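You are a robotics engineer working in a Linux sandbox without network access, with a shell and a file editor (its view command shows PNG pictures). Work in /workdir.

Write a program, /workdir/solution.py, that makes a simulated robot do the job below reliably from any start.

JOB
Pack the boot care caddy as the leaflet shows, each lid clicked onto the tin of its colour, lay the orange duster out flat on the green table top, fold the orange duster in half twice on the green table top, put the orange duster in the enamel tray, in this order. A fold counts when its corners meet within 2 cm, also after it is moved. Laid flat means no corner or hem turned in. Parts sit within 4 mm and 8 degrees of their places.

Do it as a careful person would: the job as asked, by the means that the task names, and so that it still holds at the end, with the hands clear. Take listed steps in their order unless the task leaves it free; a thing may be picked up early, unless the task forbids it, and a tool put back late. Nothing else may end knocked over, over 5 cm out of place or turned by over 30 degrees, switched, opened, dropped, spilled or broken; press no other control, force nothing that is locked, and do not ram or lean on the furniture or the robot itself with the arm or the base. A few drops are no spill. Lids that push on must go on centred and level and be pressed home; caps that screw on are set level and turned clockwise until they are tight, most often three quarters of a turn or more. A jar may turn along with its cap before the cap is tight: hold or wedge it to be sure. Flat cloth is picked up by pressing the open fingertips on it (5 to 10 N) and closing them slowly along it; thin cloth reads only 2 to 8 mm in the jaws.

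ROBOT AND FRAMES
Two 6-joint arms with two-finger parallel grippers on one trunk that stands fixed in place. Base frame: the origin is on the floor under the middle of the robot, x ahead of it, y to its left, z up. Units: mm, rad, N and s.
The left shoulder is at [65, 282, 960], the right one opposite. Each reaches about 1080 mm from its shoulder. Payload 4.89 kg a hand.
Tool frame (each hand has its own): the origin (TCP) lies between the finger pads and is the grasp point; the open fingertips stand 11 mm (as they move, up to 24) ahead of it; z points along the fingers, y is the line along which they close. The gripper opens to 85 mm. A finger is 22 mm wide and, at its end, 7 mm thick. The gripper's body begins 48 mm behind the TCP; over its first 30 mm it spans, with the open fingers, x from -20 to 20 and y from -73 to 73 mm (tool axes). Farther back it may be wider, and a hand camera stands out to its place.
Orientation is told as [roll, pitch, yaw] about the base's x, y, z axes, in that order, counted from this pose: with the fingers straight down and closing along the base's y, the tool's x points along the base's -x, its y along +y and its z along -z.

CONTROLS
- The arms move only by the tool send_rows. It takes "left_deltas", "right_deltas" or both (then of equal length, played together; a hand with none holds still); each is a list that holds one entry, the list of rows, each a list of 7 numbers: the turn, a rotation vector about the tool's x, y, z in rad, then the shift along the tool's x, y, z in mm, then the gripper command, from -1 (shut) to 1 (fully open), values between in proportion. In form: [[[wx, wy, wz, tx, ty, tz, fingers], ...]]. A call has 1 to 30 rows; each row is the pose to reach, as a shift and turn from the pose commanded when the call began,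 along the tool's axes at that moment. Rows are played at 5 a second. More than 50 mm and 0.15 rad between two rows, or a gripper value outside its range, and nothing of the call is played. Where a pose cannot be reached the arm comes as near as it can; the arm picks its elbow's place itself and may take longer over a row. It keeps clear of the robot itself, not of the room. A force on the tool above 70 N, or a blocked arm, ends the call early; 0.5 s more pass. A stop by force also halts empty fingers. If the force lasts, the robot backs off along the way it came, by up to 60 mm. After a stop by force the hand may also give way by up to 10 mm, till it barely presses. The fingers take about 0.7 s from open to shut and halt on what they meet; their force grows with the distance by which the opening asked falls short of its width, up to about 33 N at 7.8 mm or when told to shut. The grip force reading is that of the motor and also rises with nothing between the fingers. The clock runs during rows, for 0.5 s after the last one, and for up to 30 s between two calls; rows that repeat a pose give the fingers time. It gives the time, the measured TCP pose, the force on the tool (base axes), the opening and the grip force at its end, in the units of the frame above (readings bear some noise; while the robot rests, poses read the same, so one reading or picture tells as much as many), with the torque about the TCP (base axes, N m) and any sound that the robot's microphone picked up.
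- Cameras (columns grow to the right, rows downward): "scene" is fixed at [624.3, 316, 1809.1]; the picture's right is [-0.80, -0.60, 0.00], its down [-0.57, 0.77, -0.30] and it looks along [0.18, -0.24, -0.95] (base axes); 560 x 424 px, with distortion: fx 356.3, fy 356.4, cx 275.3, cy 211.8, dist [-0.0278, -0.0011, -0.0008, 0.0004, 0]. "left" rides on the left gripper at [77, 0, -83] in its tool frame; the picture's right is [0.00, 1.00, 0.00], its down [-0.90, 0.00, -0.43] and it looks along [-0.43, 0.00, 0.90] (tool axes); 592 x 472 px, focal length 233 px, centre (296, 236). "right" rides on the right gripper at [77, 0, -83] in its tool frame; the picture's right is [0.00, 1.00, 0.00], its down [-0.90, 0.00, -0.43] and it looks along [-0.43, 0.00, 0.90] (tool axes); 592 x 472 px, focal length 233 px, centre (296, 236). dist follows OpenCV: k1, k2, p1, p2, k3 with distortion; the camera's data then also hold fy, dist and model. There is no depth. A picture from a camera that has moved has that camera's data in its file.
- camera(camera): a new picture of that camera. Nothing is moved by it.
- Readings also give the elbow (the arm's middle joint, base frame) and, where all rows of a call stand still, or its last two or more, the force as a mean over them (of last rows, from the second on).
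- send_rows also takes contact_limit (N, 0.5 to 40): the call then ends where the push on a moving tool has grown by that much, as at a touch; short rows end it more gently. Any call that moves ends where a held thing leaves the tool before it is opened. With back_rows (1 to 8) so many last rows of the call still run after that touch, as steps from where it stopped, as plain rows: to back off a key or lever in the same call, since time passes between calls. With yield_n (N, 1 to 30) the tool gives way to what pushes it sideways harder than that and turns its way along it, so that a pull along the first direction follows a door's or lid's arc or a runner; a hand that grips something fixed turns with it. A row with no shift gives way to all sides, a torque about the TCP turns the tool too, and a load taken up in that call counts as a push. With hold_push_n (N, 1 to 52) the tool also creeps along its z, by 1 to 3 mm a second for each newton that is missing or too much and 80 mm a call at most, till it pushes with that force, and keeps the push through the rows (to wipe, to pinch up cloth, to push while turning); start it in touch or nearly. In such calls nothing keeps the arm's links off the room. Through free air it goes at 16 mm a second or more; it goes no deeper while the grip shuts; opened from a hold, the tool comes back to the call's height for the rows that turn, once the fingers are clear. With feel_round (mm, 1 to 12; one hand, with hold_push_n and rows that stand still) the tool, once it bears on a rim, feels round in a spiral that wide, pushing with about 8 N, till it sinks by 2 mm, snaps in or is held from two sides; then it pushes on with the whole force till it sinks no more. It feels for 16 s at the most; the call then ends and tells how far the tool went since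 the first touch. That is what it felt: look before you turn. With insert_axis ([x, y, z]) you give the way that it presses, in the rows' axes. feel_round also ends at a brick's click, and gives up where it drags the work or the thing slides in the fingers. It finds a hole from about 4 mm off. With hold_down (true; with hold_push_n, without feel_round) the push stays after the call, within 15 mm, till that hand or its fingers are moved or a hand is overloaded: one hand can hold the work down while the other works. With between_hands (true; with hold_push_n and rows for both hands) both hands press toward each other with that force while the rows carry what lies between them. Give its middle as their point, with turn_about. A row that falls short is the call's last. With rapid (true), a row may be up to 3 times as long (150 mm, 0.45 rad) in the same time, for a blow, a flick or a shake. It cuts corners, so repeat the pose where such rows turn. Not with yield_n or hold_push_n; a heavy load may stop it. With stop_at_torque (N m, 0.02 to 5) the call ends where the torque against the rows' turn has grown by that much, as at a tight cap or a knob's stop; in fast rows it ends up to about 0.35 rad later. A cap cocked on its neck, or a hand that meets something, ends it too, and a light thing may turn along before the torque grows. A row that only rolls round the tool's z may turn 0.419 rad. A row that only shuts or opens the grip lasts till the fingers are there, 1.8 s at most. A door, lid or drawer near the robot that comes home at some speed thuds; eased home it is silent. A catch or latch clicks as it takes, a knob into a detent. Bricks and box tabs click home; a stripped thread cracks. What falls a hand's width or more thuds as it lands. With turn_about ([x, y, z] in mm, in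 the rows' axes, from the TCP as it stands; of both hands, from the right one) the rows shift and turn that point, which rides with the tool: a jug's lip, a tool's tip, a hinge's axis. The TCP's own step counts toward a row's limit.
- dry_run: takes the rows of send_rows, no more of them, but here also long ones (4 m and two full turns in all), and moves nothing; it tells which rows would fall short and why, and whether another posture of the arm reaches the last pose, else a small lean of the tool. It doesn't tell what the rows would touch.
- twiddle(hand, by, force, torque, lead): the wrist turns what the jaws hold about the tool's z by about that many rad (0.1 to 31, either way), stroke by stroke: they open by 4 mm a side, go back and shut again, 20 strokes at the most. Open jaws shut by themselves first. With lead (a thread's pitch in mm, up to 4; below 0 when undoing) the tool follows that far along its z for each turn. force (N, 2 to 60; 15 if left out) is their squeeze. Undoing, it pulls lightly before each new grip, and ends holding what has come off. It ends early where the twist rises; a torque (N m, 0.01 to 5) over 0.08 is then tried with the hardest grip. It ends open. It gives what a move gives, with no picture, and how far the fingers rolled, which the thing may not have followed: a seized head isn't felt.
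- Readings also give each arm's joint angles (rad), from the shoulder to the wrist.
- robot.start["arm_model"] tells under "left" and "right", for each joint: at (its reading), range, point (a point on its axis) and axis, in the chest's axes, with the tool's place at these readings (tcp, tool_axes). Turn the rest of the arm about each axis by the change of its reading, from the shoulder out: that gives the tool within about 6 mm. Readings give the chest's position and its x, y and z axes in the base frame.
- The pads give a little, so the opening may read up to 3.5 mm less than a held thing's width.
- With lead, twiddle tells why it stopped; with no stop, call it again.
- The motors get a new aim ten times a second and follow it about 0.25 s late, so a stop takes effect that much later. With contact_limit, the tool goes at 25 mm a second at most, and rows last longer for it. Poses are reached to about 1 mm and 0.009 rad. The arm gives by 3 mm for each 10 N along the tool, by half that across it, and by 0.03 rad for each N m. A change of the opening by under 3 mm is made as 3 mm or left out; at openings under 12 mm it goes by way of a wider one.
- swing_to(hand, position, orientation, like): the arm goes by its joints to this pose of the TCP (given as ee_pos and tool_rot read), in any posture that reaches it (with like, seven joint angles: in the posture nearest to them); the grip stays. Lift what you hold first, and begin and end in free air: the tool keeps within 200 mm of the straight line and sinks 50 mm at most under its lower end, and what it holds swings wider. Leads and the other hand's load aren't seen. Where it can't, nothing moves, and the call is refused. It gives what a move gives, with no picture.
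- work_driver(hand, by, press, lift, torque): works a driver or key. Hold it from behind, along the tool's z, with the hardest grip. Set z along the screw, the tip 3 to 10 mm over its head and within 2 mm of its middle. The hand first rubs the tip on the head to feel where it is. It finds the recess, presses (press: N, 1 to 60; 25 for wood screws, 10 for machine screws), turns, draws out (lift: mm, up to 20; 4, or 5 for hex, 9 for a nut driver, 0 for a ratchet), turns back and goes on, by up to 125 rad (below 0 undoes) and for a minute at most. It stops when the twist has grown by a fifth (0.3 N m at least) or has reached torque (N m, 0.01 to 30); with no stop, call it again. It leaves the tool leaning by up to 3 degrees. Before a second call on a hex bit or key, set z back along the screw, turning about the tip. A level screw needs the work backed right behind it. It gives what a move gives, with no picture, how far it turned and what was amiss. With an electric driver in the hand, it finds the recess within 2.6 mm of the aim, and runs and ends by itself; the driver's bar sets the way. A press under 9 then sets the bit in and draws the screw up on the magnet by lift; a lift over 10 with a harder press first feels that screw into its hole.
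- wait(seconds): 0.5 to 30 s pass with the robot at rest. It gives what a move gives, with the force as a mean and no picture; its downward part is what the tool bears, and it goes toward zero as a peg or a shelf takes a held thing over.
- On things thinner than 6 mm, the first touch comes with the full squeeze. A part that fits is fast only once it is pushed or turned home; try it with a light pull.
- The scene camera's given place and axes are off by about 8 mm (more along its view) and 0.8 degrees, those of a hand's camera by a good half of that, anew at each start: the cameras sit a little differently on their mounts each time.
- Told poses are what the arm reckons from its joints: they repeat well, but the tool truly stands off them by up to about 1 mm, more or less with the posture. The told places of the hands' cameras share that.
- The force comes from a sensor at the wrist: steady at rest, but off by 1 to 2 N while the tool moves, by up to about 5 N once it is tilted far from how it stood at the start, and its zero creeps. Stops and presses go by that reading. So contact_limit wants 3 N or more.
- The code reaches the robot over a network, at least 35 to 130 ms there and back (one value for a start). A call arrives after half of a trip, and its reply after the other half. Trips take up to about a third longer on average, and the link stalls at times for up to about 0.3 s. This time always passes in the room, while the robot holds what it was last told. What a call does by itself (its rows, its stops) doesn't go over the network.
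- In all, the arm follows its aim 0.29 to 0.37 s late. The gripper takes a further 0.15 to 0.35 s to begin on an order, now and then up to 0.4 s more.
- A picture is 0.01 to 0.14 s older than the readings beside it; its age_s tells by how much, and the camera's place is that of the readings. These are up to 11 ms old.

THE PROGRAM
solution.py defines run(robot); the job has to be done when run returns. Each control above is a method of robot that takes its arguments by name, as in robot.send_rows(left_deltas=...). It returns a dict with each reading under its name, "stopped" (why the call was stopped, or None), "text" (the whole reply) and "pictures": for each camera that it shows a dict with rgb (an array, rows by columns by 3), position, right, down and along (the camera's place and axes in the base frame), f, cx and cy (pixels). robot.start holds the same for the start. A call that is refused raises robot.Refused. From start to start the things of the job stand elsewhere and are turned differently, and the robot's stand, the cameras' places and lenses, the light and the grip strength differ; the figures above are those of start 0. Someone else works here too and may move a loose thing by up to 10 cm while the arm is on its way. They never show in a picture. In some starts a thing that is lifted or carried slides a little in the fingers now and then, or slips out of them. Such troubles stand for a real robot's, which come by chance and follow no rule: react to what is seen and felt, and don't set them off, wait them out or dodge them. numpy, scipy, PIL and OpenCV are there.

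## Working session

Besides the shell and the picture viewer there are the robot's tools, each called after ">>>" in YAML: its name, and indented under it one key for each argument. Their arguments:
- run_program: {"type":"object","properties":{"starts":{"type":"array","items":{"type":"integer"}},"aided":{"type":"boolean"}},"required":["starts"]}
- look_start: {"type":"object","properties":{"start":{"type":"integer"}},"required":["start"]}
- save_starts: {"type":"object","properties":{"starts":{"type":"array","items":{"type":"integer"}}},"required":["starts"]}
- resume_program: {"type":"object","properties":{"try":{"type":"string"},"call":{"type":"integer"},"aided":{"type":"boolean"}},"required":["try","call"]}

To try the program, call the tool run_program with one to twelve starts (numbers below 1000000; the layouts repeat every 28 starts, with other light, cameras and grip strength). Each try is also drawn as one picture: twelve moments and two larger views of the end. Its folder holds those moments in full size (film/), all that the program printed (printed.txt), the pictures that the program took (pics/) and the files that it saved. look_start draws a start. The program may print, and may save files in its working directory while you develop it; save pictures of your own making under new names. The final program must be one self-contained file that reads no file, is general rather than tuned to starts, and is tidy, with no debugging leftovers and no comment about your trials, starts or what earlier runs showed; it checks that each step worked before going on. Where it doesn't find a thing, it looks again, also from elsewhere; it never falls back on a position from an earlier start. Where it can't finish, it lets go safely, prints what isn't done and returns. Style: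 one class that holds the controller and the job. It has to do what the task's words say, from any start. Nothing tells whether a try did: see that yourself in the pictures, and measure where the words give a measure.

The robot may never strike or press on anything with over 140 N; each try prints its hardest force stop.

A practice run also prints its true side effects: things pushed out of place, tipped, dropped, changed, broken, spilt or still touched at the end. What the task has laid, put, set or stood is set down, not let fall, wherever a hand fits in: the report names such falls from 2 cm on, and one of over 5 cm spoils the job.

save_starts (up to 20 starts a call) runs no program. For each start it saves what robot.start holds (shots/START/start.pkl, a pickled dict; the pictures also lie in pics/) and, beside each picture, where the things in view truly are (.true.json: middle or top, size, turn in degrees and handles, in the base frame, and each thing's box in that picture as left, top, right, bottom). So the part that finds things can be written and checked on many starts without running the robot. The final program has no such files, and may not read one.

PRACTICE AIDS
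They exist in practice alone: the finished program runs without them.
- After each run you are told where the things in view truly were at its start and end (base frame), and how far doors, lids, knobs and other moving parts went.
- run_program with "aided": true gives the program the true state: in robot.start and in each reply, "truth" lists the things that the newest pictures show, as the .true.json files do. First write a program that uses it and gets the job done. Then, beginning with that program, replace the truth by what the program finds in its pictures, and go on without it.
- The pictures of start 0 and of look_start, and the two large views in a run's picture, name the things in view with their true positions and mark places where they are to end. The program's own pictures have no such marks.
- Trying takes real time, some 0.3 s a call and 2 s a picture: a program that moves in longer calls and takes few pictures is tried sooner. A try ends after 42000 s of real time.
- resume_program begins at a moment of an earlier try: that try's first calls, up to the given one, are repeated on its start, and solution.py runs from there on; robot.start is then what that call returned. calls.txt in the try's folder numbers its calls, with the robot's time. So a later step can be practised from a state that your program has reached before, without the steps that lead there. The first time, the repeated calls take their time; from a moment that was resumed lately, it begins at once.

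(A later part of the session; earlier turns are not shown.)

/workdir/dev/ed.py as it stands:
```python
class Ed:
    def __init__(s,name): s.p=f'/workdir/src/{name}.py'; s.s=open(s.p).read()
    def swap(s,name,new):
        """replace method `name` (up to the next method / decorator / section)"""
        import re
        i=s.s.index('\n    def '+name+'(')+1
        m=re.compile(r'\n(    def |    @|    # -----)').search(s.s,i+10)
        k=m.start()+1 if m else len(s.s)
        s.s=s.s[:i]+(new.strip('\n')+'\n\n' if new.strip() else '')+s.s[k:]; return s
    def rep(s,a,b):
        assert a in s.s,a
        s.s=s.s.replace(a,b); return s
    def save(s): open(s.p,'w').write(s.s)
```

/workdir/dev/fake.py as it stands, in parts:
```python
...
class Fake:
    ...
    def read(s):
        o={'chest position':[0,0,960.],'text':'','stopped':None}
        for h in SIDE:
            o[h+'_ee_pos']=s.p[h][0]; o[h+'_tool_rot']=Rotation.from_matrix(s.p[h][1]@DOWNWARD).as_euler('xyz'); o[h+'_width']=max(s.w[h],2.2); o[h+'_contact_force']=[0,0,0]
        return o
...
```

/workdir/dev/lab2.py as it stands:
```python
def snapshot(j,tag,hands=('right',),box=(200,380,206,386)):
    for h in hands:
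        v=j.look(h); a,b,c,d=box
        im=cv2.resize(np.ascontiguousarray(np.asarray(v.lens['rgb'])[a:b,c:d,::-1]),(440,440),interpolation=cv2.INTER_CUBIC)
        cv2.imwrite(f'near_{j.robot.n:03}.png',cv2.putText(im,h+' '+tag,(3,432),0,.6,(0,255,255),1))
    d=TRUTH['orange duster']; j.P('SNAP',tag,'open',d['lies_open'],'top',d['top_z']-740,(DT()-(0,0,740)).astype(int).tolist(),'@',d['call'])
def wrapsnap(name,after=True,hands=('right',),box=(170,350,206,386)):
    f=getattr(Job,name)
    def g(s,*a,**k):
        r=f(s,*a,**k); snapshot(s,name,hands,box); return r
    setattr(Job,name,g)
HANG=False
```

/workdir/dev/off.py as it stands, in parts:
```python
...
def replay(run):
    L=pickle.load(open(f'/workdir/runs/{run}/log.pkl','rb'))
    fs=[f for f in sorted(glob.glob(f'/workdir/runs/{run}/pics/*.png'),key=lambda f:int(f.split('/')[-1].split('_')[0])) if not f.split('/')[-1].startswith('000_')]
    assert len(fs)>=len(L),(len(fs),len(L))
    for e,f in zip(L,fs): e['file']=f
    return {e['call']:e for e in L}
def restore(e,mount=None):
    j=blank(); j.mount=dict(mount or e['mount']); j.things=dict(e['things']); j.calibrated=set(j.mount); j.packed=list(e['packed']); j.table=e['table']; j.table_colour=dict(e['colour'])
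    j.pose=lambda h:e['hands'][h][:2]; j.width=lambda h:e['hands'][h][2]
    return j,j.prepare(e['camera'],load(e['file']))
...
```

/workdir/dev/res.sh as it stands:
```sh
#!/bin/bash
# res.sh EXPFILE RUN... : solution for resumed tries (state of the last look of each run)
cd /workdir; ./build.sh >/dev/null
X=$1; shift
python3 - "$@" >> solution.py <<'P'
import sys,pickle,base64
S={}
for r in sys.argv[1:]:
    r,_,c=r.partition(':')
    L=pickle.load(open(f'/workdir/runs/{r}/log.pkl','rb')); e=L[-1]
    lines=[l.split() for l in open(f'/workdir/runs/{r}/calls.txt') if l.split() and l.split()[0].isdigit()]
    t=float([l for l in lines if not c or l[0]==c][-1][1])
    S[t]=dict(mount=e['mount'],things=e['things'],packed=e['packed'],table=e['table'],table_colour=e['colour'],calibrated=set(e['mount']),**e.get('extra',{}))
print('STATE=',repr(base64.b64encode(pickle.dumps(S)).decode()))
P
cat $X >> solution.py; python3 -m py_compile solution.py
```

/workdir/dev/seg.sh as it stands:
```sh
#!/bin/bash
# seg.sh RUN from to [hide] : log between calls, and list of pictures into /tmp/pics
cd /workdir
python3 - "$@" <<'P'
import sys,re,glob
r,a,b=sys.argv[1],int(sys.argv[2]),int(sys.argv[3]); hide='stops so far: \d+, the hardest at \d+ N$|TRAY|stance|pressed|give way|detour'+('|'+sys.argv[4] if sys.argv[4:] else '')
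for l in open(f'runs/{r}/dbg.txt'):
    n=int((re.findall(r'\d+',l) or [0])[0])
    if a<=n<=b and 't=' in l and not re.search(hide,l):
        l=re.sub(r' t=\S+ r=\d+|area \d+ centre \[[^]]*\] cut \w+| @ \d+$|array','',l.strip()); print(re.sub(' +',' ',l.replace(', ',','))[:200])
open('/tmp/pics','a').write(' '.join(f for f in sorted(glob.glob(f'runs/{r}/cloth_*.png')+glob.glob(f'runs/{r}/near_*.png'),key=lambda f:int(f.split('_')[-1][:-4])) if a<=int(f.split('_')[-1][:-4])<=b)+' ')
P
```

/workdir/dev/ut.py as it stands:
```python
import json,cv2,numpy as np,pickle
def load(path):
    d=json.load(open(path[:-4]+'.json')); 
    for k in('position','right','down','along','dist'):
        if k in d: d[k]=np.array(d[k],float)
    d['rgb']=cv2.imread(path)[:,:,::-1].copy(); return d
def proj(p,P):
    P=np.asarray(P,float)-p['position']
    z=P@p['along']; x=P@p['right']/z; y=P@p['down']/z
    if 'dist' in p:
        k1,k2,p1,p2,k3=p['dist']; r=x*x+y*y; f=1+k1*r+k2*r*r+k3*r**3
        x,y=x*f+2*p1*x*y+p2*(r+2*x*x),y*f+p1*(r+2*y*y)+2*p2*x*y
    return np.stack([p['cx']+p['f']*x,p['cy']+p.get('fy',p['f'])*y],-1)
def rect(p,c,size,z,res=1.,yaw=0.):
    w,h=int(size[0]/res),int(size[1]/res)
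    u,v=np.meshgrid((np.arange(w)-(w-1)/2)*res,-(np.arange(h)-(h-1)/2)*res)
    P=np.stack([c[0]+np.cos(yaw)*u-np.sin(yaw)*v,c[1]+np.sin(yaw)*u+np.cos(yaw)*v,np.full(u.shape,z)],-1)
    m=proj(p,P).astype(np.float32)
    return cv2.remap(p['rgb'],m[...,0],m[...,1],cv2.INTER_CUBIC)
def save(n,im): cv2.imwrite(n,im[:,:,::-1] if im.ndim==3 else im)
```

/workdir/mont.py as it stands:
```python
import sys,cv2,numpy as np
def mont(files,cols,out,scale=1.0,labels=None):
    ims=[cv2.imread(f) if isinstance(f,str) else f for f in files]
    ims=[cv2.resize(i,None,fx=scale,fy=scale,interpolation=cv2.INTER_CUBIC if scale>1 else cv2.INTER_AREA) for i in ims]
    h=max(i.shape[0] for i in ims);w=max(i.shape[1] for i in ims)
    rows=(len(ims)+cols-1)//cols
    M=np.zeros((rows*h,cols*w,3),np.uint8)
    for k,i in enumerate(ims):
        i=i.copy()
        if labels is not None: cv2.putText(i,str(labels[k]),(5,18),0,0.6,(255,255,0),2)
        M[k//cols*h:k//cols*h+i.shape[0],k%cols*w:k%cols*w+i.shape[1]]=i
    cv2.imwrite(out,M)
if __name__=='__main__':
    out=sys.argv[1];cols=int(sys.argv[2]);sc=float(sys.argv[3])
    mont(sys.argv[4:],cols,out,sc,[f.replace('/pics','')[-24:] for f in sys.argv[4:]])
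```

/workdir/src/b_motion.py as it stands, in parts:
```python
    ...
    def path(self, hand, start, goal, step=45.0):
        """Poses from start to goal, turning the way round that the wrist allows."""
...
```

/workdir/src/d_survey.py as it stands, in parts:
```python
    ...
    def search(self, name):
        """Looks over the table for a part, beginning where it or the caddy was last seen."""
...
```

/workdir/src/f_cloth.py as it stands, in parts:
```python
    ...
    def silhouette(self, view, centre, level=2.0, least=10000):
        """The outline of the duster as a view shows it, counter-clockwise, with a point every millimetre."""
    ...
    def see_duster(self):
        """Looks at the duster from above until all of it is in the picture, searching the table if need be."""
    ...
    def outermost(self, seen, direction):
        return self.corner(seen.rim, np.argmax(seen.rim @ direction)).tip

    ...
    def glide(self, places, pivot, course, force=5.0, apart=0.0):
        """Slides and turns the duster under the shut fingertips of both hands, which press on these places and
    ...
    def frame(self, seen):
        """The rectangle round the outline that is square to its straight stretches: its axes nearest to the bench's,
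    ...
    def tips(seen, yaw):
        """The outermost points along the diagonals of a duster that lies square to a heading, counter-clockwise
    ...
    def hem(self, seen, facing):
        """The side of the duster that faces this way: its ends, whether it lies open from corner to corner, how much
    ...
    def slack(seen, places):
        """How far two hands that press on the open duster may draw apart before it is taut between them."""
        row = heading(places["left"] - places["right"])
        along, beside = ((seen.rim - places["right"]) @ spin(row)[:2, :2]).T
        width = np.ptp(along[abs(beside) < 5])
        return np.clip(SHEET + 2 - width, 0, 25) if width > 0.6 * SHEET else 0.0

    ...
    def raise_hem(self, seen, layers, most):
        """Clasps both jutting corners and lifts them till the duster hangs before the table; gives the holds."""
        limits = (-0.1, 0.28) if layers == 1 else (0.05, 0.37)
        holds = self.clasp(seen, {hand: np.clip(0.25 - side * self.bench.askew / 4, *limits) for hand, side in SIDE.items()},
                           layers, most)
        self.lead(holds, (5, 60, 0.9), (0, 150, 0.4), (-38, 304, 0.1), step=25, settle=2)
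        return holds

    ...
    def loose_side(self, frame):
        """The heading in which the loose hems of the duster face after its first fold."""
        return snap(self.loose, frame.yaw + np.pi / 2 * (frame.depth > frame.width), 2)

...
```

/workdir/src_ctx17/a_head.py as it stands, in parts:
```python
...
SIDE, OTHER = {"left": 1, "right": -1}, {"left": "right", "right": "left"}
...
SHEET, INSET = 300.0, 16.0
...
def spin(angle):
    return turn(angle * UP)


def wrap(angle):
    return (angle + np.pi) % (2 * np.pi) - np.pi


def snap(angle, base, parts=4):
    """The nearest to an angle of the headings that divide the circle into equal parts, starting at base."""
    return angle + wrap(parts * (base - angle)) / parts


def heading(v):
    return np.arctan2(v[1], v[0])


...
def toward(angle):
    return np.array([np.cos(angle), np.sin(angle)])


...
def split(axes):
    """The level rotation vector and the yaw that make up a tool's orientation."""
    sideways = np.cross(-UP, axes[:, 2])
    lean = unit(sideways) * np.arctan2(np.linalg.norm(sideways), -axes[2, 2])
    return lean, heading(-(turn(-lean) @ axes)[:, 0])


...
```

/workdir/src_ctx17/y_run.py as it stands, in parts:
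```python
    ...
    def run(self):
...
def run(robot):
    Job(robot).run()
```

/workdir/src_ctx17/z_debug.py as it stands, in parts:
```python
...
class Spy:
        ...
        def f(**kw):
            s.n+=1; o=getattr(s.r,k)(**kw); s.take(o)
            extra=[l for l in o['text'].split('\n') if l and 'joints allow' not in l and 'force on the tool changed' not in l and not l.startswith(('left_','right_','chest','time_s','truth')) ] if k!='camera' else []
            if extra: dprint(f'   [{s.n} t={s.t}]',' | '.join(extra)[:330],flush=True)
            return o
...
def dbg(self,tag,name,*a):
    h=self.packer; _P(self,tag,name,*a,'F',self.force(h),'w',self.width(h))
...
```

View /workdir/v/a.png

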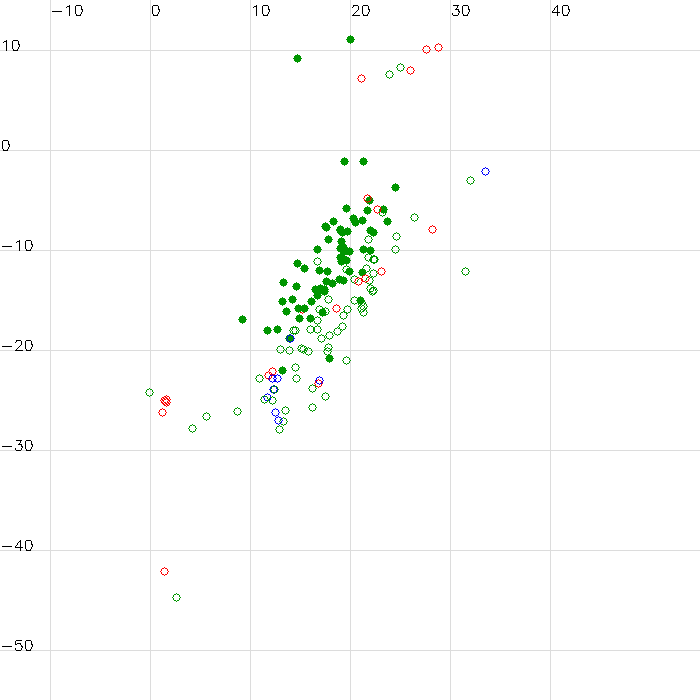

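```bash
cd /workdir; cat > /tmp/e.py <<'E'
import sys; sys.path.insert(0,'/workdir/dev')
from ed import Ed
Ed('b_motion').rep('''self.lifts, self.misses, self.loose = itertools.count(), 0, 0.0''','''self.lifts, self.misses, self.fumbles, self.loose = itertools.count(), 0, 0, 0.0''').save()
e=Ed('f_cloth')
e.swap('outermost','''    def outermost(self, seen, *directions):
        """The corner that lies farthest in two directions, or where it would lie if it were not curled."""
        corner = self.corner(seen.rim, np.argmax(seen.rim @ sum(directions)))
        around = seen.rim[np.linalg.norm(seen.rim - corner.tip, axis=1) < 75]
        return corner.tip if corner.angle < 2 else sum((around @ direction).max() * direction for direction in directions)
''')
e.rep('self.outermost(seen, side * aside + ahead)','self.outermost(seen, side * aside, ahead)')
e.rep('self.outermost(below, side * aside - ahead)','self.outermost(below, side * aside, -ahead)')
e.rep('''        """The side of the duster that faces this way: its ends, whether it lies open from corner to corner, how much
        it lacks, where the duster's middle would be without that lack, and how likely it is turned over on top."""''',
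'''        """The side of the duster that faces this way: its ends, how far it bulges between them, whether it lies open
        from corner to corner, how much it lacks, where the duster's middle would be without that lack,
        and how likely it is turned over on top."""''')
e.rep('''        length = np.linalg.norm(tips[0] - tips[1])
        return SimpleNamespace(facing=facing, ends=tips[:2], length=length, open=all(pointed[:2]) and length > 0.9 * SHEET,
''','''        length, outward = np.linalg.norm(tips[0] - tips[1]), toward(heading(tips[0] - tips[1]) + np.pi / 2)
        beyond = (seen.rim - tips[0]) @ outward
        ends = np.array([tip + beyond[np.linalg.norm(seen.rim - tip, axis=1) < 60].max() * outward for tip in tips[:2]])
        return SimpleNamespace(facing=facing, ends=ends, length=length, bulge=((seen.rim - ends.mean(0)) @ outward).max(),
                               open=all(pointed[:2]) and length > 0.9 * SHEET,
''')
e.rep('''        self.glide(places, middle, [(bench.edge - 26 * bench.ahead, wrap(heading(bench.aside) - heading(row)))],
                   apart=self.slack(seen, places) * hem.open)
        self.duster = bench.centre - 40 * bench.ahead
        holds = self.raise_hem(self.see_duster(), 1, 6)
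''','''        goal = bench.edge - (21 - 4 * (self.fumbles % 2)) * bench.ahead
        self.glide(places, middle, [(goal, wrap(heading(bench.aside) - heading(row)))], apart=self.slack(seen, places) * hem.open)
        self.duster = bench.centre - 40 * bench.ahead
        jutting = self.see_duster()
        if jutting.area < seen.area - 0.12 * SHEET ** 2:
            raise RuntimeError("too much of the duster hangs over the edge")
        holds = self.raise_hem(jutting, 1, 6)
''')
e.rep('''            if hem.length > 0.65 * SHEET and sum(method == self.turn_over for _, method in self.tried) < 3:
''','''            awkward = hem.bulge > 20 or self.fumbles > 1 and toward(hem.facing) @ self.bench.ahead < -0.7
            if hem.length > 0.65 * SHEET and not awkward and sum(method == self.turn_over for _, method in self.tried) < 3:
''')
e.rep('''                method(seen, self.frame(seen), hem)
''','''                (method if hem.bulge < 30 else self.wipe)(seen, self.frame(seen), hem)
''')
e.rep('jut + 3 * (self.misses % 3)','jut + (0, 3, -3)[self.fumbles % 3]')
e.rep('''            raise RuntimeError("the duster's corners were not caught")
        self.pinched = {hand: -SIDE[hand] * np.pi / 2 for hand in toes}
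''','''            self.fumbles += 1
            raise RuntimeError("the duster's corners were not caught")
        self.fumbles, self.pinched = 0, {hand: -SIDE[hand] * np.pi / 2 for hand in toes}
''')
e.rep("round(hem.length), hem.open)","round(hem.length), hem.open, round(hem.bulge))")
e.save()
E
python3 /tmp/e.py; grep -n "outermost" src/*.py | cut -c1-150; grep -n "^ROUNDS" src/a_head.py; cat > dev/t78.py <<'E'
import re,glob,sys,numpy as np
R={2:[],3:[],4:[]}; T=[]
for d in sorted(glob.glob('/workdir/runs/*/dbg.txt')):
    if d.split('/')[-2]<sys.argv[1]: continue
    a=[]; to=False
    for l in open(d):
        if ' CLOTH ' in l and ' area ' in l: a.append(int(re.search(r'area (\d+)',l)[1]))
        if ' frame ' in l: f=re.search(r'frame \S+ (\d+) (\d+) area (\S+) fill (\S+)',l).groups()
        if 'SMOOTH turn_over' in l: to=True
        if ' clasped ' in l and to: T.append((round((a[-2]-a[-1])/900),min(float(x) for x in re.findall(r' w (\S+)',l))>.7)); to=False
        if 'ROUND' in l:
            to=False; k=int(l.split('done ')[1][0]); p=[float(x) for x in l.split('pairs [')[1].split(']')[0].split()]
            if k>1: R[k].append((float(f[3]),*sorted(map(int,f[:2])),int(p[1] if k==2 else p[-1])))
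for k in R: print(k,len(R[k]),' '.join('%.3f/%d/%d:%d'%r for r in sorted(R[k])[:22]),'| bad',' '.join('%.3f/%d/%d:%d'%r for r in R[k] if r[-1]>18))
print(sorted(x for x,ok in T if ok)[-12:],sorted(x for x,ok in T if not ok))
E
python3 dev/t78.py 087
```

```text
src/f_cloth.py:139:    def outermost(self, seen, *directions):
src/f_cloth.py:627:        """The outermost points along the diagonals of a duster that lies square to a heading, counter-clockwise
src/f_cloth.py:920:                         + (self.outermost(seen, side * aside, ahead) @ ahead - length) * ahead)
src/f_cloth.py:921:                shifts.append(self.outermost(below, side * aside, -ahead) - taken)
33:ROUNDS = 70
2 68 0.910/151/304:10 0.927/157/315:24 0.943/156/316:24 0.945/156/310:10 0.946/150/306:7 0.946/154/313:10 0.947/153/308:6 0.947/156/309:10 0.948/154/311:8 0.948/155/310:8 0.949/154/311:22 0.950/151/312:13 0.950/152/311:9 0.950/152/312:10 0.950/153/309:4 0.950/155/312:11 0.950/157/312:22 0.951/151/310:9 0.951/152/310:11 0.952/154/310:3 0.953/150/312:10 0.954/152/307:6 | bad 0.950/157/312:22 0.949/154/311:22 0.927/157/315:24 0.943/156/316:24
3 34 0.861/152/158:16 0.911/147/156:14 0.934/153/166:23 0.942/156/159:10 0.942/158/159:11 0.944/154/156:20 0.944/155/159:6 0.944/158/159:11 0.946/157/159:11 0.947/153/158:8 0.947/154/156:24 0.947/154/158:10 0.947/156/158:11 0.948/154/156:14 0.948/157/157:14 0.951/158/158:9 0.951/158/159:12 0.953/156/157:7 0.954/154/155:17 0.954/154/157:16 0.954/156/157:8 0.954/157/158:9 | bad 0.955/155/157:24 0.934/153/166:23 0.944/154/156:20 0.947/154/156:24
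4 31 0.890/158/159:11 0.893/157/158:21 0.906/152/159:10 0.910/155/157:27 0.912/161/164:21 0.913/155/161:7 0.916/154/157:10 0.920/156/158:5 0.921/158/160:13 0.926/150/159:17 0.931/155/160:12 0.936/154/160:17 0.936/163/168:26 0.938/154/162:18 0.939/154/161:17 0.941/155/164:18 0.944/154/160:15 0.950/153/161:12 0.951/154/158:12 0.951/156/158:18 0.952/157/159:7 0.953/152/156:13 | bad 0.912/161/164:21 0.936/163/168:26 0.893/157/158:21 0.910/155/157:27
[4, 4, 4, 5, 5, 5, 6, 7, 7, 7, 8, 8] [-6, -3, -1, -1, 0, 0, 1, 1, 3, 3, 4, 4, 5, 5, 5, 5, 6, 7, 7, 7, 9, 9, 9, 9, 10, 22]
```

```bash
cd /workdir; sed -i 's/(21 - 4 \* (self.fumbles % 2))/(22 - 4 * (self.fumbles % 2))/' src/f_cloth.py; cat dev/t51.py | cut -c1-220
```

```text
import re,sys
from off import *
from multiprocessing import Pool
def one(d):
    out=[]; run=d.split('/')[-2]
    try: R=replay(run)
    except Exception as e: return out
    for l in open(d):
        m=re.match(r' *(\d+) .*ROUND done (\d)',l)
        if not m or int(m[1]) not in R: continue
        e=R[int(m[1])]; t=e['truth'].get('orange duster')
        if not t: continue
        c=np.array(t['own_corners']); D=np.sort(np.linalg.norm(c[:,None]-c,axis=-1)[np.triu_indices(4,1)])
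        kind=1 if D[1]<60 and D[2]>240 else 2 if D[5]<70 and t['top_z']<775 else 0
        if not kind: continue
        j,v=restore(e); j.bench=e['extra']['bench']; s=j.silhouette(v,np.array(t['centre']))
        if not s: continue
        f=j.frame(s); short,long=sorted((f.depth,f.width))
        if kind==1:
            lo=snap(heading(c.mean(0)[:2]-s.centre),f.yaw+np.pi/2*(f.depth>f.width),2); h=j.hem(s,lo)
            out.append((kind,round(D[1]),f'{run}:{m[1]} d{m[2]} top {t["top_z"]-740:.0f} short {short:.0f} long {long:.0f} fill {f.fill:.3f} loose {h.length:.0f} {h.open} area {s.area/900:.1f}'))
        else:
            tips,p=j.tips(s,f.yaw); dg=np.linalg.norm(tips[:2]-tips[2:],axis=1)
            out.append((kind,round(D[5]),f'{run}:{m[1]} d{m[2]} top {t["top_z"]-740:.0f} short {short:.0f} long {long:.0f} fill {f.fill:.3f} area {s.area/900:.1f} diag {dg.round()}'))
    return out
if __name__=='__main__':
    D=sorted(x for a in sys.argv[1:] for x in glob.glob(f'/workdir/runs/{a}*/dbg.txt'))
    for a in sorted(sum(Pool(2).map(one,D),[])): print(*a)
```

```bash
cd /workdir/dev; cat > t79.py <<'E'
import re,sys
from off import *
from multiprocessing import Pool
def one(d):
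    out=[]; run=d.split('/')[-2]
    try: R=replay(run)
    except Exception as e: return out
    for l in open(d):
        m=re.match(r' *(\d+) .*ROUND done (2)',l)
        if not m or int(m[1]) not in R: continue
        e=R[int(m[1])]; t=e['truth'].get('orange duster')
        if not t: continue
        c=np.array(t['own_corners']); D=np.sort(np.linalg.norm(c[:,None]-c,axis=-1)[np.triu_indices(4,1)])
        j,v=restore(e); j.bench=e['extra']['bench']; s=j.silhouette(v,np.array(t['centre']))
        if not s: continue
        f=j.frame(s); short,long=sorted((f.depth,f.width))
        lo=snap(heading(c.mean(0)[:2]-s.centre),f.yaw+np.pi/2*(f.depth>f.width),2); h=j.hem(s,lo)
        cut=[]
        for k in (-1,1):
            a,b=toward(lo),toward(lo+k*np.pi/2); i=np.argmax(s.rim@(a+b)); ar=s.rim[np.linalg.norm(s.rim-s.rim[i],axis=1)<50]
            cut.append((ar@a).max()+(ar@b).max()-s.rim[i]@(a+b))
        out.append((round(max(cut),1),round(D[1]),f'{run[:3]}_{run[-3:]}:{m[1]} {short:.0f} {long:.0f} {f.fill:.3f} L{h.length:.0f} {h.open} A{s.area/900:.1f}'))
    return out
if __name__=='__main__':
    D=sorted(x for a in sys.argv[1:] for x in glob.glob(f'/workdir/runs/{a}*/dbg.txt'))
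    A=sorted(sum(Pool(2).map(one,D),[])); print(len(A))
    for i,a in enumerate(A):
        if i>len(A)-10 or a[1]>15 or 'False' in a[2]: print(*a)
E
python3 t79.py 087 094 095
```

```text
66
6.2 17 095_436:766 151 304 0.970 L296 True A49.5
7.5 16 095_436:776 151 306 0.965 L295 True A49.5
10.0 6 087_395:313 150 307 0.956 L290 True A48.8
11.2 7 087_395:323 150 307 0.943 L290 True A48.2
11.4 11 087_364:290 152 309 0.955 L288 True A49.8
11.7 22 094_416:314 157 312 0.949 L290 True A51.5
12.3 22 094_416:324 154 310 0.949 L291 True A50.3
15.1 24 095_418:451 156 315 0.945 L296 True A51.7
16.1 24 095_418:441 155 316 0.934 L293 True A50.8
17.7 13 095_423:394 151 312 0.951 L299 True A49.8
18.3 11 095_423:384 152 310 0.954 L297 True A49.8
```

```bash
cd /workdir/dev; python3 - <<'E'
s=open('t79.py').read()
s=s.replace("cut.append((ar@a).max()+(ar@b).max()-s.rim[i]@(a+b))","o,be=(s.rim@spin(heading(a+b))[:2,:2]).T; cut.append(np.ptp(be[o>o.max()-5]))")
open('t80.py','w').write(s)
E
python3 t80.py 087 094 095
```

```text
66
13.5 17 095_436:766 151 304 0.970 L296 True A49.5
14.6 16 095_436:776 151 306 0.965 L295 True A49.5
15.9 22 094_416:314 157 312 0.949 L290 True A51.5
18.2 2 095_426:333 151 305 0.974 L296 True A49.7
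18.2 22 094_416:324 154 310 0.949 L291 True A50.3
18.5 9 094_400:334 151 310 0.951 L293 True A49.5
18.9 8 094_418:393 155 311 0.946 L294 True A50.8
19.1 8 087_374:316 149 305 0.961 L293 True A48.5
23.0 13 095_423:394 151 312 0.951 L299 True A49.8
24.5 11 095_423:384 152 310 0.954 L297 True A49.8
29.9 24 095_418:451 156 315 0.945 L296 True A51.7
30.6 24 095_418:441 155 316 0.934 L293 True A50.8
```

```bash
cd /workdir; cat > /tmp/e.py <<'E'
import sys; sys.path.insert(0,'/workdir/dev')
from ed import Ed
e=Ed('f_cloth')
e.rep("def tips(seen, yaw):","def tips(seen, yaw, bluntest=31):").rep("out.max() - 5]) < 31)","out.max() - 5]) < bluntest)")
e.rep('''        if before and short < 158 and frame.fill > 0.9 and 275 < self.hem(seen, self.loose_side(frame)).length < 310:
''','''        tips, pointed = self.tips(seen, self.loose_side(frame), 26)
        if before and short < 158 and frame.fill > 0.9 and all(pointed[:2]) and 275 < np.linalg.norm(tips[0] - tips[1]) < 310:
''').save()
E
python3 /tmp/e.py; cat dev/x.sh dev/x29.tmpl; sed -n '664,668p' runs/095_start329/calls.txt | cut -c1-100
```

```text
#!/bin/bash
# x.sh TEMPLATE RUN:call 'python assignments'
cd /workdir; (cat dev/lab2.py; echo "$3"; cat dev/$1.tmpl) > dev/cur.py; dev/res.sh dev/cur.py $2
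def experiment(j):
    global ROUNDS,BUDGET
    j.pinched={}; BUDGET=9999
    j.duster=j.bench.centre; j.loose=heading(-j.bench.ahead) if BEFORE<2 else heading(SIDE[j.tray_hand()]*j.bench.aside)
    prog=j.progress; first=[BEFORE]
    j.progress=lambda s,b:prog(s,first.pop() if first else b)
    ROUNDS=NR
    j.P('DONE',j.finish_duster())
664 1363.1 s send_rows
665 1366.0 s send_rows
666 1366.0 s camera
667 1368.8 s send_rows
668 1372.3 s send_rows
```

```bash
cd /workdir; dev/x.sh x29 "095_start329:666" 'NR=14;BEFORE=0'
```

```text
(no output)
```

>>> resume_program:
  try: "095_start329"
  call: 666
  aided: true

```text
start 329: the program ran to its end; ended at 1822 s after 210 calls; force stops 0; side effects: none; picture: runs/096_start329/film.png
truly, at the start (base frame, mm): boot care caddy middle [971.0, 293.0, 753.0], turned 71.0 degrees; black polish tin middle [813.0, 226.0, 757.0], turned 80.0 degrees; red polish tin middle [762.0, -12.0, 757.0], turned 163.0 degrees; green polish tin middle [727.0, 379.0, 757.0], turned -102.0 degrees; black shoe brush middle [641.0, 356.0, 757.0], turned 73.0 degrees; yellow shoe brush middle [972.0, 17.0, 757.0], turned -15.0 degrees; leather oil bottle middle [859.0, 8.0, 777.0], turned -105.0 degrees; black tin lid middle [740.0, 129.0, 746.0], turned -80.0 degrees; red tin lid middle [646.0, 207.0, 746.0], turned -174.0 degrees; green tin lid middle [820.0, 318.0, 746.0], turned -91.0 degrees; orange duster middle [937.0, -371.0, 763.0], its own corners [[977.0, -300.0, 744.0], [1018.0, -361.0, 750.0], [834.0, -388.0, 741.0], [888.0, -286.0, 745.0]], 25% lying open; green table top top [850.0, -260.0, 740.0], turned -90.0 degrees; tray top [728.0, -339.0, 744.0], turned -95.0 degrees; enamel tray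 middle [728.0, -339.0, 752.0], turned -95.0 degrees; rusty toothed disc middle [880.0, -590.0, 746.0], turned -90.0 degrees
truly, at the end (base frame, mm): boot care caddy middle [971.0, 293.0, 753.0], turned 71.0 degrees; black polish tin middle [922.0, 212.0, 769.0], turned 79.0 degrees; red polish tin middle [942.0, 276.0, 769.0], turned -174.0 degrees; green polish tin middle [963.0, 342.0, 769.0], turned -114.0 degrees; black shoe brush middle [984.0, 223.0, 769.0], turned 71.0 degrees; yellow shoe brush middle [1023.0, 340.0, 769.0], turned 71.0 degrees; leather oil bottle middle [983.0, 398.0, 789.0], turned -34.0 degrees; black tin lid middle [922.0, 212.0, 783.0], turned -57.0 degrees; red tin lid middle [942.0, 276.0, 783.0], turned -139.0 degrees; green tin lid middle [963.0, 342.0, 783.0], turned -66.0 degrees; orange duster middle [721.0, -354.0, 752.0], its own corners [[659.0, -429.0, 745.0], [651.0, -413.0, 752.0], [645.0, -414.0, 750.0], [647.0, -420.0, 749.0]], 27% lying open; green table top top [850.0, -260.0, 740.0], turned -90.0 degrees; tray top [728.0, -339.0, 744.0], turned -95.0 degrees; enamel tray middle [728.0, -339.0, 752.0], turned -95.0 degrees; rusty toothed disc middle [880.0, -590.0, 746.0], turned -90.0 degrees; toothed disc middle [790.0, -725.0, 854.0], turned -90.0 degrees
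```

```bash
cd /workdir; dev/x.sh x29 "095_start436:425" 'NR=14;BEFORE=0'
```

```text
(no output)
```

>>> resume_program:
  try: "095_start436"
  call: 425
  aided: true

```text
start 436: the program ran to its end; ended at 1308 s after 187 calls; force stops 0; side effects: none; picture: runs/097_start436/film.png
truly, at the start (base frame, mm): boot care caddy middle [390.0, 502.0, 753.0], turned 174.0 degrees; black polish tin middle [329.0, 377.0, 757.0], turned -131.0 degrees; red polish tin middle [705.0, 268.0, 757.0], turned -172.0 degrees; green polish tin middle [361.0, 247.0, 757.0], turned -103.0 degrees; black shoe brush middle [572.0, 257.0, 757.0], turned 99.0 degrees; yellow shoe brush middle [359.0, 309.0, 757.0], turned -3.0 degrees; leather oil bottle middle [648.0, 386.0, 777.0], turned -17.0 degrees; black tin lid middle [447.0, 171.0, 746.0], turned -31.0 degrees; red tin lid middle [318.0, 157.0, 746.0], turned 13.0 degrees; green tin lid middle [472.0, 321.0, 746.0], turned -122.0 degrees; orange duster middle [1020.0, 445.0, 762.0], its own corners [[944.0, 520.0, 744.0], [1028.0, 547.0, 751.0], [1024.0, 371.0, 762.0], [937.0, 374.0, 745.0]], 25% lying open; green table top top [960.0, 350.0, 740.0], turned 0.0 degrees; tray top [923.0, 227.0, 744.0], turned 7.0 degrees; leaflet middle [495.0, 684.0, 873.0], turned 0.0 degrees
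truly, at the end (base frame, mm): boot care caddy middle [390.0, 502.0, 753.0], turned 174.0 degrees; black shoe brush middle [457.0, 530.0, 769.0], turned 174.0 degrees; yellow shoe brush middle [332.0, 543.0, 769.0], turned -6.0 degrees; leather oil bottle middle [285.0, 491.0, 789.0], turned -11.0 degrees; black tin lid middle [479.0, 471.0, 783.0], turned 11.0 degrees; red tin lid middle [411.0, 478.0, 783.0], turned 68.0 degrees; green tin lid middle [344.0, 484.0, 783.0], turned -80.0 degrees; orange duster middle [922.0, 210.0, 753.0], its own corners [[850.0, 140.0, 748.0], [871.0, 135.0, 747.0], [856.0, 146.0, 749.0], [858.0, 143.0, 753.0]], 24% lying open; green table top top [960.0, 350.0, 740.0], turned 0.0 degrees; tray top [924.0, 227.0, 744.0], turned 7.0 degrees; enamel tray middle [924.0, 227.0, 752.0], turned 7.0 degrees
```

```bash
cd /workdir; dev/x.sh x29 "095_start418:410" 'NR=8;BEFORE=0'
```

```text
(no output)
```

>>> resume_program:
  try: "095_start418"
  call: 410
  aided: true

```text
start 418: the program ran to its end; ended at 1248 s after 184 calls; force stops 0; side effects: none; picture: runs/098_start418/film.png
truly, at the start (base frame, mm): boot care caddy middle [447.0, 510.0, 753.0], turned -149.0 degrees; black polish tin middle [256.0, 471.0, 757.0], turned 92.0 degrees; red polish tin middle [417.0, 298.0, 757.0], turned 1.0 degrees; green polish tin middle [250.0, 324.0, 757.0], turned -26.0 degrees; black shoe brush middle [545.0, 334.0, 757.0], turned 164.0 degrees; yellow shoe brush middle [367.0, 368.0, 757.0], turned 179.0 degrees; leather oil bottle middle [335.0, 318.0, 777.0], turned 123.0 degrees; black tin lid middle [524.0, 222.0, 746.0], turned 120.0 degrees; red tin lid middle [269.0, 226.0, 746.0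], turned 165.0 degrees; green tin lid middle [410.0, 211.0, 746.0], turned 18.0 degrees; orange duster middle [970.0, 499.0, 764.0], its own corners [[906.0, 569.0, 744.0], [968.0, 591.0, 744.0], [960.0, 415.0, 760.0], [877.0, 482.0, 744.0]], 26% lying open; green table top top [910.0, 400.0, 740.0], turned 0.0 degrees; tray top [957.0, 314.0, 744.0], turned 0.0 degrees; leaflet middle [445.0, 734.0, 873.0], turned 0.0 degrees
truly, at the end (base frame, mm): boot care caddy middle [443.0, 548.0, 753.0], turned -163.0 degrees; red tin lid middle [472.0, 534.0, 783.0], turned -166.0 degrees; green tin lid middle [409.0, 513.0, 783.0], turned 48.0 degrees; orange duster middle [944.0, 305.0, 751.0], its own corners [[875.0, 235.0, 748.0], [882.0, 239.0, 750.0], [874.0, 236.0, 745.0], [878.0, 235.0, 747.0]], 26% lying open; green table top top [910.0, 400.0, 740.0], turned 0.0 degrees; tray top [957.0, 314.0, 744.0], turned 0.0 degrees; enamel tray middle [957.0, 314.0, 752.0], turned 0.0 degrees; rusty toothed disc middle [1240.0, 430.0, 746.0], turned 0.0 degrees
```

```bash
cd /workdir; for r in 096 097 098; do dev/sum.sh $r 2>&1 | sed 's/<[a-z_,]*,\([a-z_]*,[a-z_]*\)>/<\1>/g; s/ p[0-9.]*\(\/[0-9.]*\)\?//g' | cut -c1-900; done
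```

```text
096_start329 [2:D0 0.92] turn_over(-1) c1.5/0.0 !corners were not caught<raise_hem,clasp> [26:D0 0.92] [36:D0 0.92] turn_over(0) c0.0/0.0 !corners were not caught<raise_hem,clasp> [60:D0 0.93] [72:D0 0.93] wipe(-91) wipe(-3) [95:D0 0.98] tauten(11) [105:D1 0.98 min287 top10] c1.5/1.5 [136:D2 0.51 [3, 5]] [146:D2 0.51 [4, 5]] c3.2/3.2 [177:D3 0.26 max8] c3.6 [210:D4 0.27 max21] 

097_start436 [6:D0 0.99] tauten(3) [20:D0 0.98] turn_over(0) c1.6/1.6 [47:D0 0.86] [61:D0 1.0] [75:D1 0.98 min287 top11] c1.6/1.9 [106:D2 0.5 [5, 5]] [116:D2 0.49 [5, 6]] c3.2/2.7 [157:D3 0.26 max20] c4.3/0.0 [187:D4 0.24 max22] 

098_start418 [2:D1 0.99 min283 top14] c2.0/0.0 !corners were not caught<raise_hem,clasp> [48:D1 1.0 min286 top9] slip@65 c2.0/0.0 !corners were not caught<raise_hem,clasp> [82:D1 0.99 min287 top10] c1.6/1.6 [113:D2 0.51 [3, 9]] [123:D2 0.52 [2, 9]] c2.8/2.8 [154:D3 0.26 max8] c4.4/0.0 [184:D4 0.26 max10] 
```

```bash
cd /workdir; rm -f /tmp/pics; dev/seg.sh 096_start329 177 210 "glided|present|frame" 2>/dev/null | cut -c1-150; dev/seg.sh 097_start436 116 187 "frame" 2>/dev/null | cut -c1-150;  dev/seg.sh 098_start418 2 82 "glided|frame" 2>/dev/null | cut -c1-150; for r in 096_start329 097_start436 098_start418; do tail -1 runs/$r/dbg.txt | cut -c1-40; done
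```

```text
177 CLOTH open 0.26 top 758.0 [[618,-80,741],[623,-77,746],[618,-79,744],[621,-80,743]]
177 ROUND done 3 open 0.26 top 18.0 pairs [3. 3. 4. 5. 6. 8.]
192 CLOTH open 0.24 top 758.0 [[573,-73,716],[569,-71,732],[565,-73,726],[568,-73,725]]
193 clasp {'right': ([582.4,-60.2])} {'right': 1.25} 44
202 clasped right tip [583.2 -60.6 744.3] F [1.8 0.4 8.9] w 3.6 |
202 stow [44.9 40.1] 0.0847469374334473
210 CLOTH open 0.27 top 779.0 [[659,-429,745],[651,-413,752],[645,-414,750],[647,-420,749]]
210 ROUND done 4 open 0.27 top 39.0 pairs [ 6. 6. 9. 16. 19. 21.]
210 DONE 4
116 CLOTH open 0.49 top 763.0 [[435,394,743],[434,388,743],[439,97,741],[439,98,746]]
116 ROUND done 2 open 0.49 top 23.0 pairs [ 5. 6. 290. 291. 296. 297.]
116 present 302.6821935510104 [ 1.5 -34.4] -0.9999999999999887
122 glided left tip [465.3 122.7 745.9] F [0.6 5.2 8.9] w 0.0 | right tip [567.7 123.4 740.8] F [ 0.3 3.1 11.4] w 0.0 |
126 CLOTH open 0.49 top 763.0 [[438,361,743],[437,357,743],[439,74,723],[441,67,731]]
126 present 302.6821935510104 [ 0.1 -0.3] -0.9999999999999887
126 clasp {'left': ([453.9, 82.6]),'right': ([571.8, 86. ])} {'left': 0.9999999999999998,'right': 0.8999999999999997} 0
135 clasped left tip [454.1 82.3 742.8] F [-1.4 -1.7 1. ] w 3.2 | right tip [572. 86.6 741.6] F [0.2 0.2 1.3] w 2.7 |
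139 CLOTH open 0.32 top 821.0 [[437,124,745],[453,120,741],[441,218,812],[443,215,818]]
140 CLOTH open 0.32 top 821.0 [[437,124,745],[453,120,741],[441,218,812],[443,215,818]]
140 shifts [([-2.8,64.7]),([-4. ,43.7])]
147 CLOTH open 0.26 top 761.0 [[438,118,744],[453,108,741],[439,121,745],[440,116,749]]
147 present 155.83925515130377 [-17.7 18.6] 13.999999999999995
153 glided left tip [465.8 203.2 746.4] F [ 5.2 0.1 18.3] w 0.0 | right tip [572.3 203.4 742.1] F [ 2.6 -2.7 10.2] w 0.0 |
157 CLOTH open 0.26 top 761.0 [[437,116,744],[454,109,741],[437,119,745],[440,114,749]]
157 ROUND done 3 open 0.26 top 21.0 pairs [ 3. 6. 7. 17. 19. 20.]
159 present 154.8531626970243 [ -2.2 -50.5] 0.0
165 glided left tip [463.6 119.6 747.3] F [-0.2 5.7 10.5] w 0.0 | right tip [570.3 121. 742. ] F [0.7 2.1 8.6] w 0.0 |
169 CLOTH open 0.25 top 761.0 [[437,68,731],[454,64,728],[438,71,736],[440,64,742]]
169 present 154.8531626970243 [-0.9 -0.8] 0.0
169 clasp {'left': ([450.9, 83.3])} {'left': 1.0999999999999999} 44
178 clasped left tip [451.5 82.9 743.9] F [-1.1 1.2 6.4] w 4.3 | right tip [ 459.8 -420.3 1004.9] F [-0.2 0.3 1.2] w 0.0 |
178 stow [45.1 51.7] 2.908219243239532
187 CLOTH open 0.24 top 769.0 [[850,140,748],[871,135,747],[856,146,749],[858,143,753]]
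187 ROUND done 4 open 0.24 top 29.0 pairs [ 5. 9. 10. 16. 19. 22.]
187 DONE 4
2 CLOTH open 0.99 top 754.0 [[686,437,742],[661,144,741],[379,164,741],[395,449,741]]
2 ROUND done 1 open 0.99 top 14.0 pairs [283. 285. 291. 294. 405. 411.]
2 present 297.0 [ 6.2 -37.6] 3.499999999999986
12 CLOTH open 0.99 top 748.0 [[695,409,742],[678,128,721],[388,132,741],[407,422,741]]
14 CLOTH open 0.99 top 748.0 [[695,409,742],[678,128,721],[388,132,741],[407,422,741]]
14 present 297.0 [ -3.9 -11. ] 2.4999999999999973
24 CLOTH open 0.96 top 749.0 [[689,403,742],[680,139,712],[392,118,730],[398,406,741]]
24 present 297.0 [-1.9 -0.2] 0.49999999999999434
24 clasp {'left': ([405.7,133.8]),'right': ([672.7,136.3])} {'left': 1.15,'right': 1.25} 44
33 clasped left tip [405.5 133.8 742.6] F [-0.8 0.4 7.7] w 2.0 | right tip [672.3 136.7 741.5] F [-1. -0.8 1.1] w 0.0 |
35 TROUBLE the duster's corners were not caught 0 ['finish_duster','fold_first','fold','raise_hem','clasp']
38 CLOTH open 0.96 top 748.0 [[688,404,743],[685,131,717],[398,116,727],[397,405,741]]
38 present 289.59124742705865 [-4.9 38.4] 0.0
48 CLOTH open 1.0 top 749.0 [[685,432,742],[681,142,741],[395,141,741],[392,432,741]]
48 ROUND done 1 open 1.0 top 9.0 pairs [286. 290. 291. 293. 409. 411.]
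48 present 298.3463462560243 [ -0.7 -29.5] 0.0
58 CLOTH open 0.98 top 748.0 [[681,408,742],[683,131,718],[392,118,723],[391,404,741]]
58 present 298.3463462560243 [ 1.3 -2.5] -0.9999999999999887
58 clasp {'left': ([405.8,133.8]),'right': ([672.8,136.3])} {'left': 1.15,'right': 1.25} 44
[65 t=963.9] stopped in row 2 (right hand): the held thing left the tool; the commanded pose is now the measured one
67 clasped left tip [405.4 133.6 743.2] F [-0.4 1.8 7.9] w 2.0 | right tip [673.3 136. 741.1] F [-1.6 -0.7 0.9] w 0.0 |
69 TROUBLE the duster's corners were not caught 0 ['finish_duster','fold_first','fold','raise_hem','clasp']
72 CLOTH open 0.98 top 749.0 [[681,408,742],[678,130,717],[394,117,723],[391,403,741]]
72 present 286.66982295678577 [ 1.3 35.5] -0.49999999999999434
82 CLOTH open 0.99 top 750.0 [[685,427,743],[671,138,741],[384,147,741],[393,437,741]]
82 ROUND done 1 open 0.99 top 10.0 pairs [287. 289. 290. 292. 408. 411.]
82 present 298.58056197947394 [ 4.4 -23.4] 2.4999999999999973
210 t=1822 r=4485 DONE 4
187 t=1308 r=2639 DONE 4
184 t=1248 r=2359 DONE 4
```

```bash
cd /workdir; uptime; ps aux --sort=-%cpu | head -4 | cut -c1-150; python3 mont.py v/a.png 5 0.75 runs/096_start329/cloth_{177,192,210}.png runs/097_start436/cloth_{116,126,139,147,157,187}.png runs/098_start418/cloth_*58.png
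```

```text
 12:40:22 up 15:36,  0 users,  load average: 0.00, 0.00, 0.00
USER       PID %CPU %MEM    VSZ   RSS TTY      STAT START   TIME COMMAND
root         1  0.4  0.3  67224 14580 ?        S<Ll Jan03   3:48 /process_api --firecracker-init --addr 0.0.0.0:2024 --max-ws-buffer-size 32768 --bloc
root     14208  0.2  0.0      0     0 ?        I    11:42   0:07 [kdamond.0]
```

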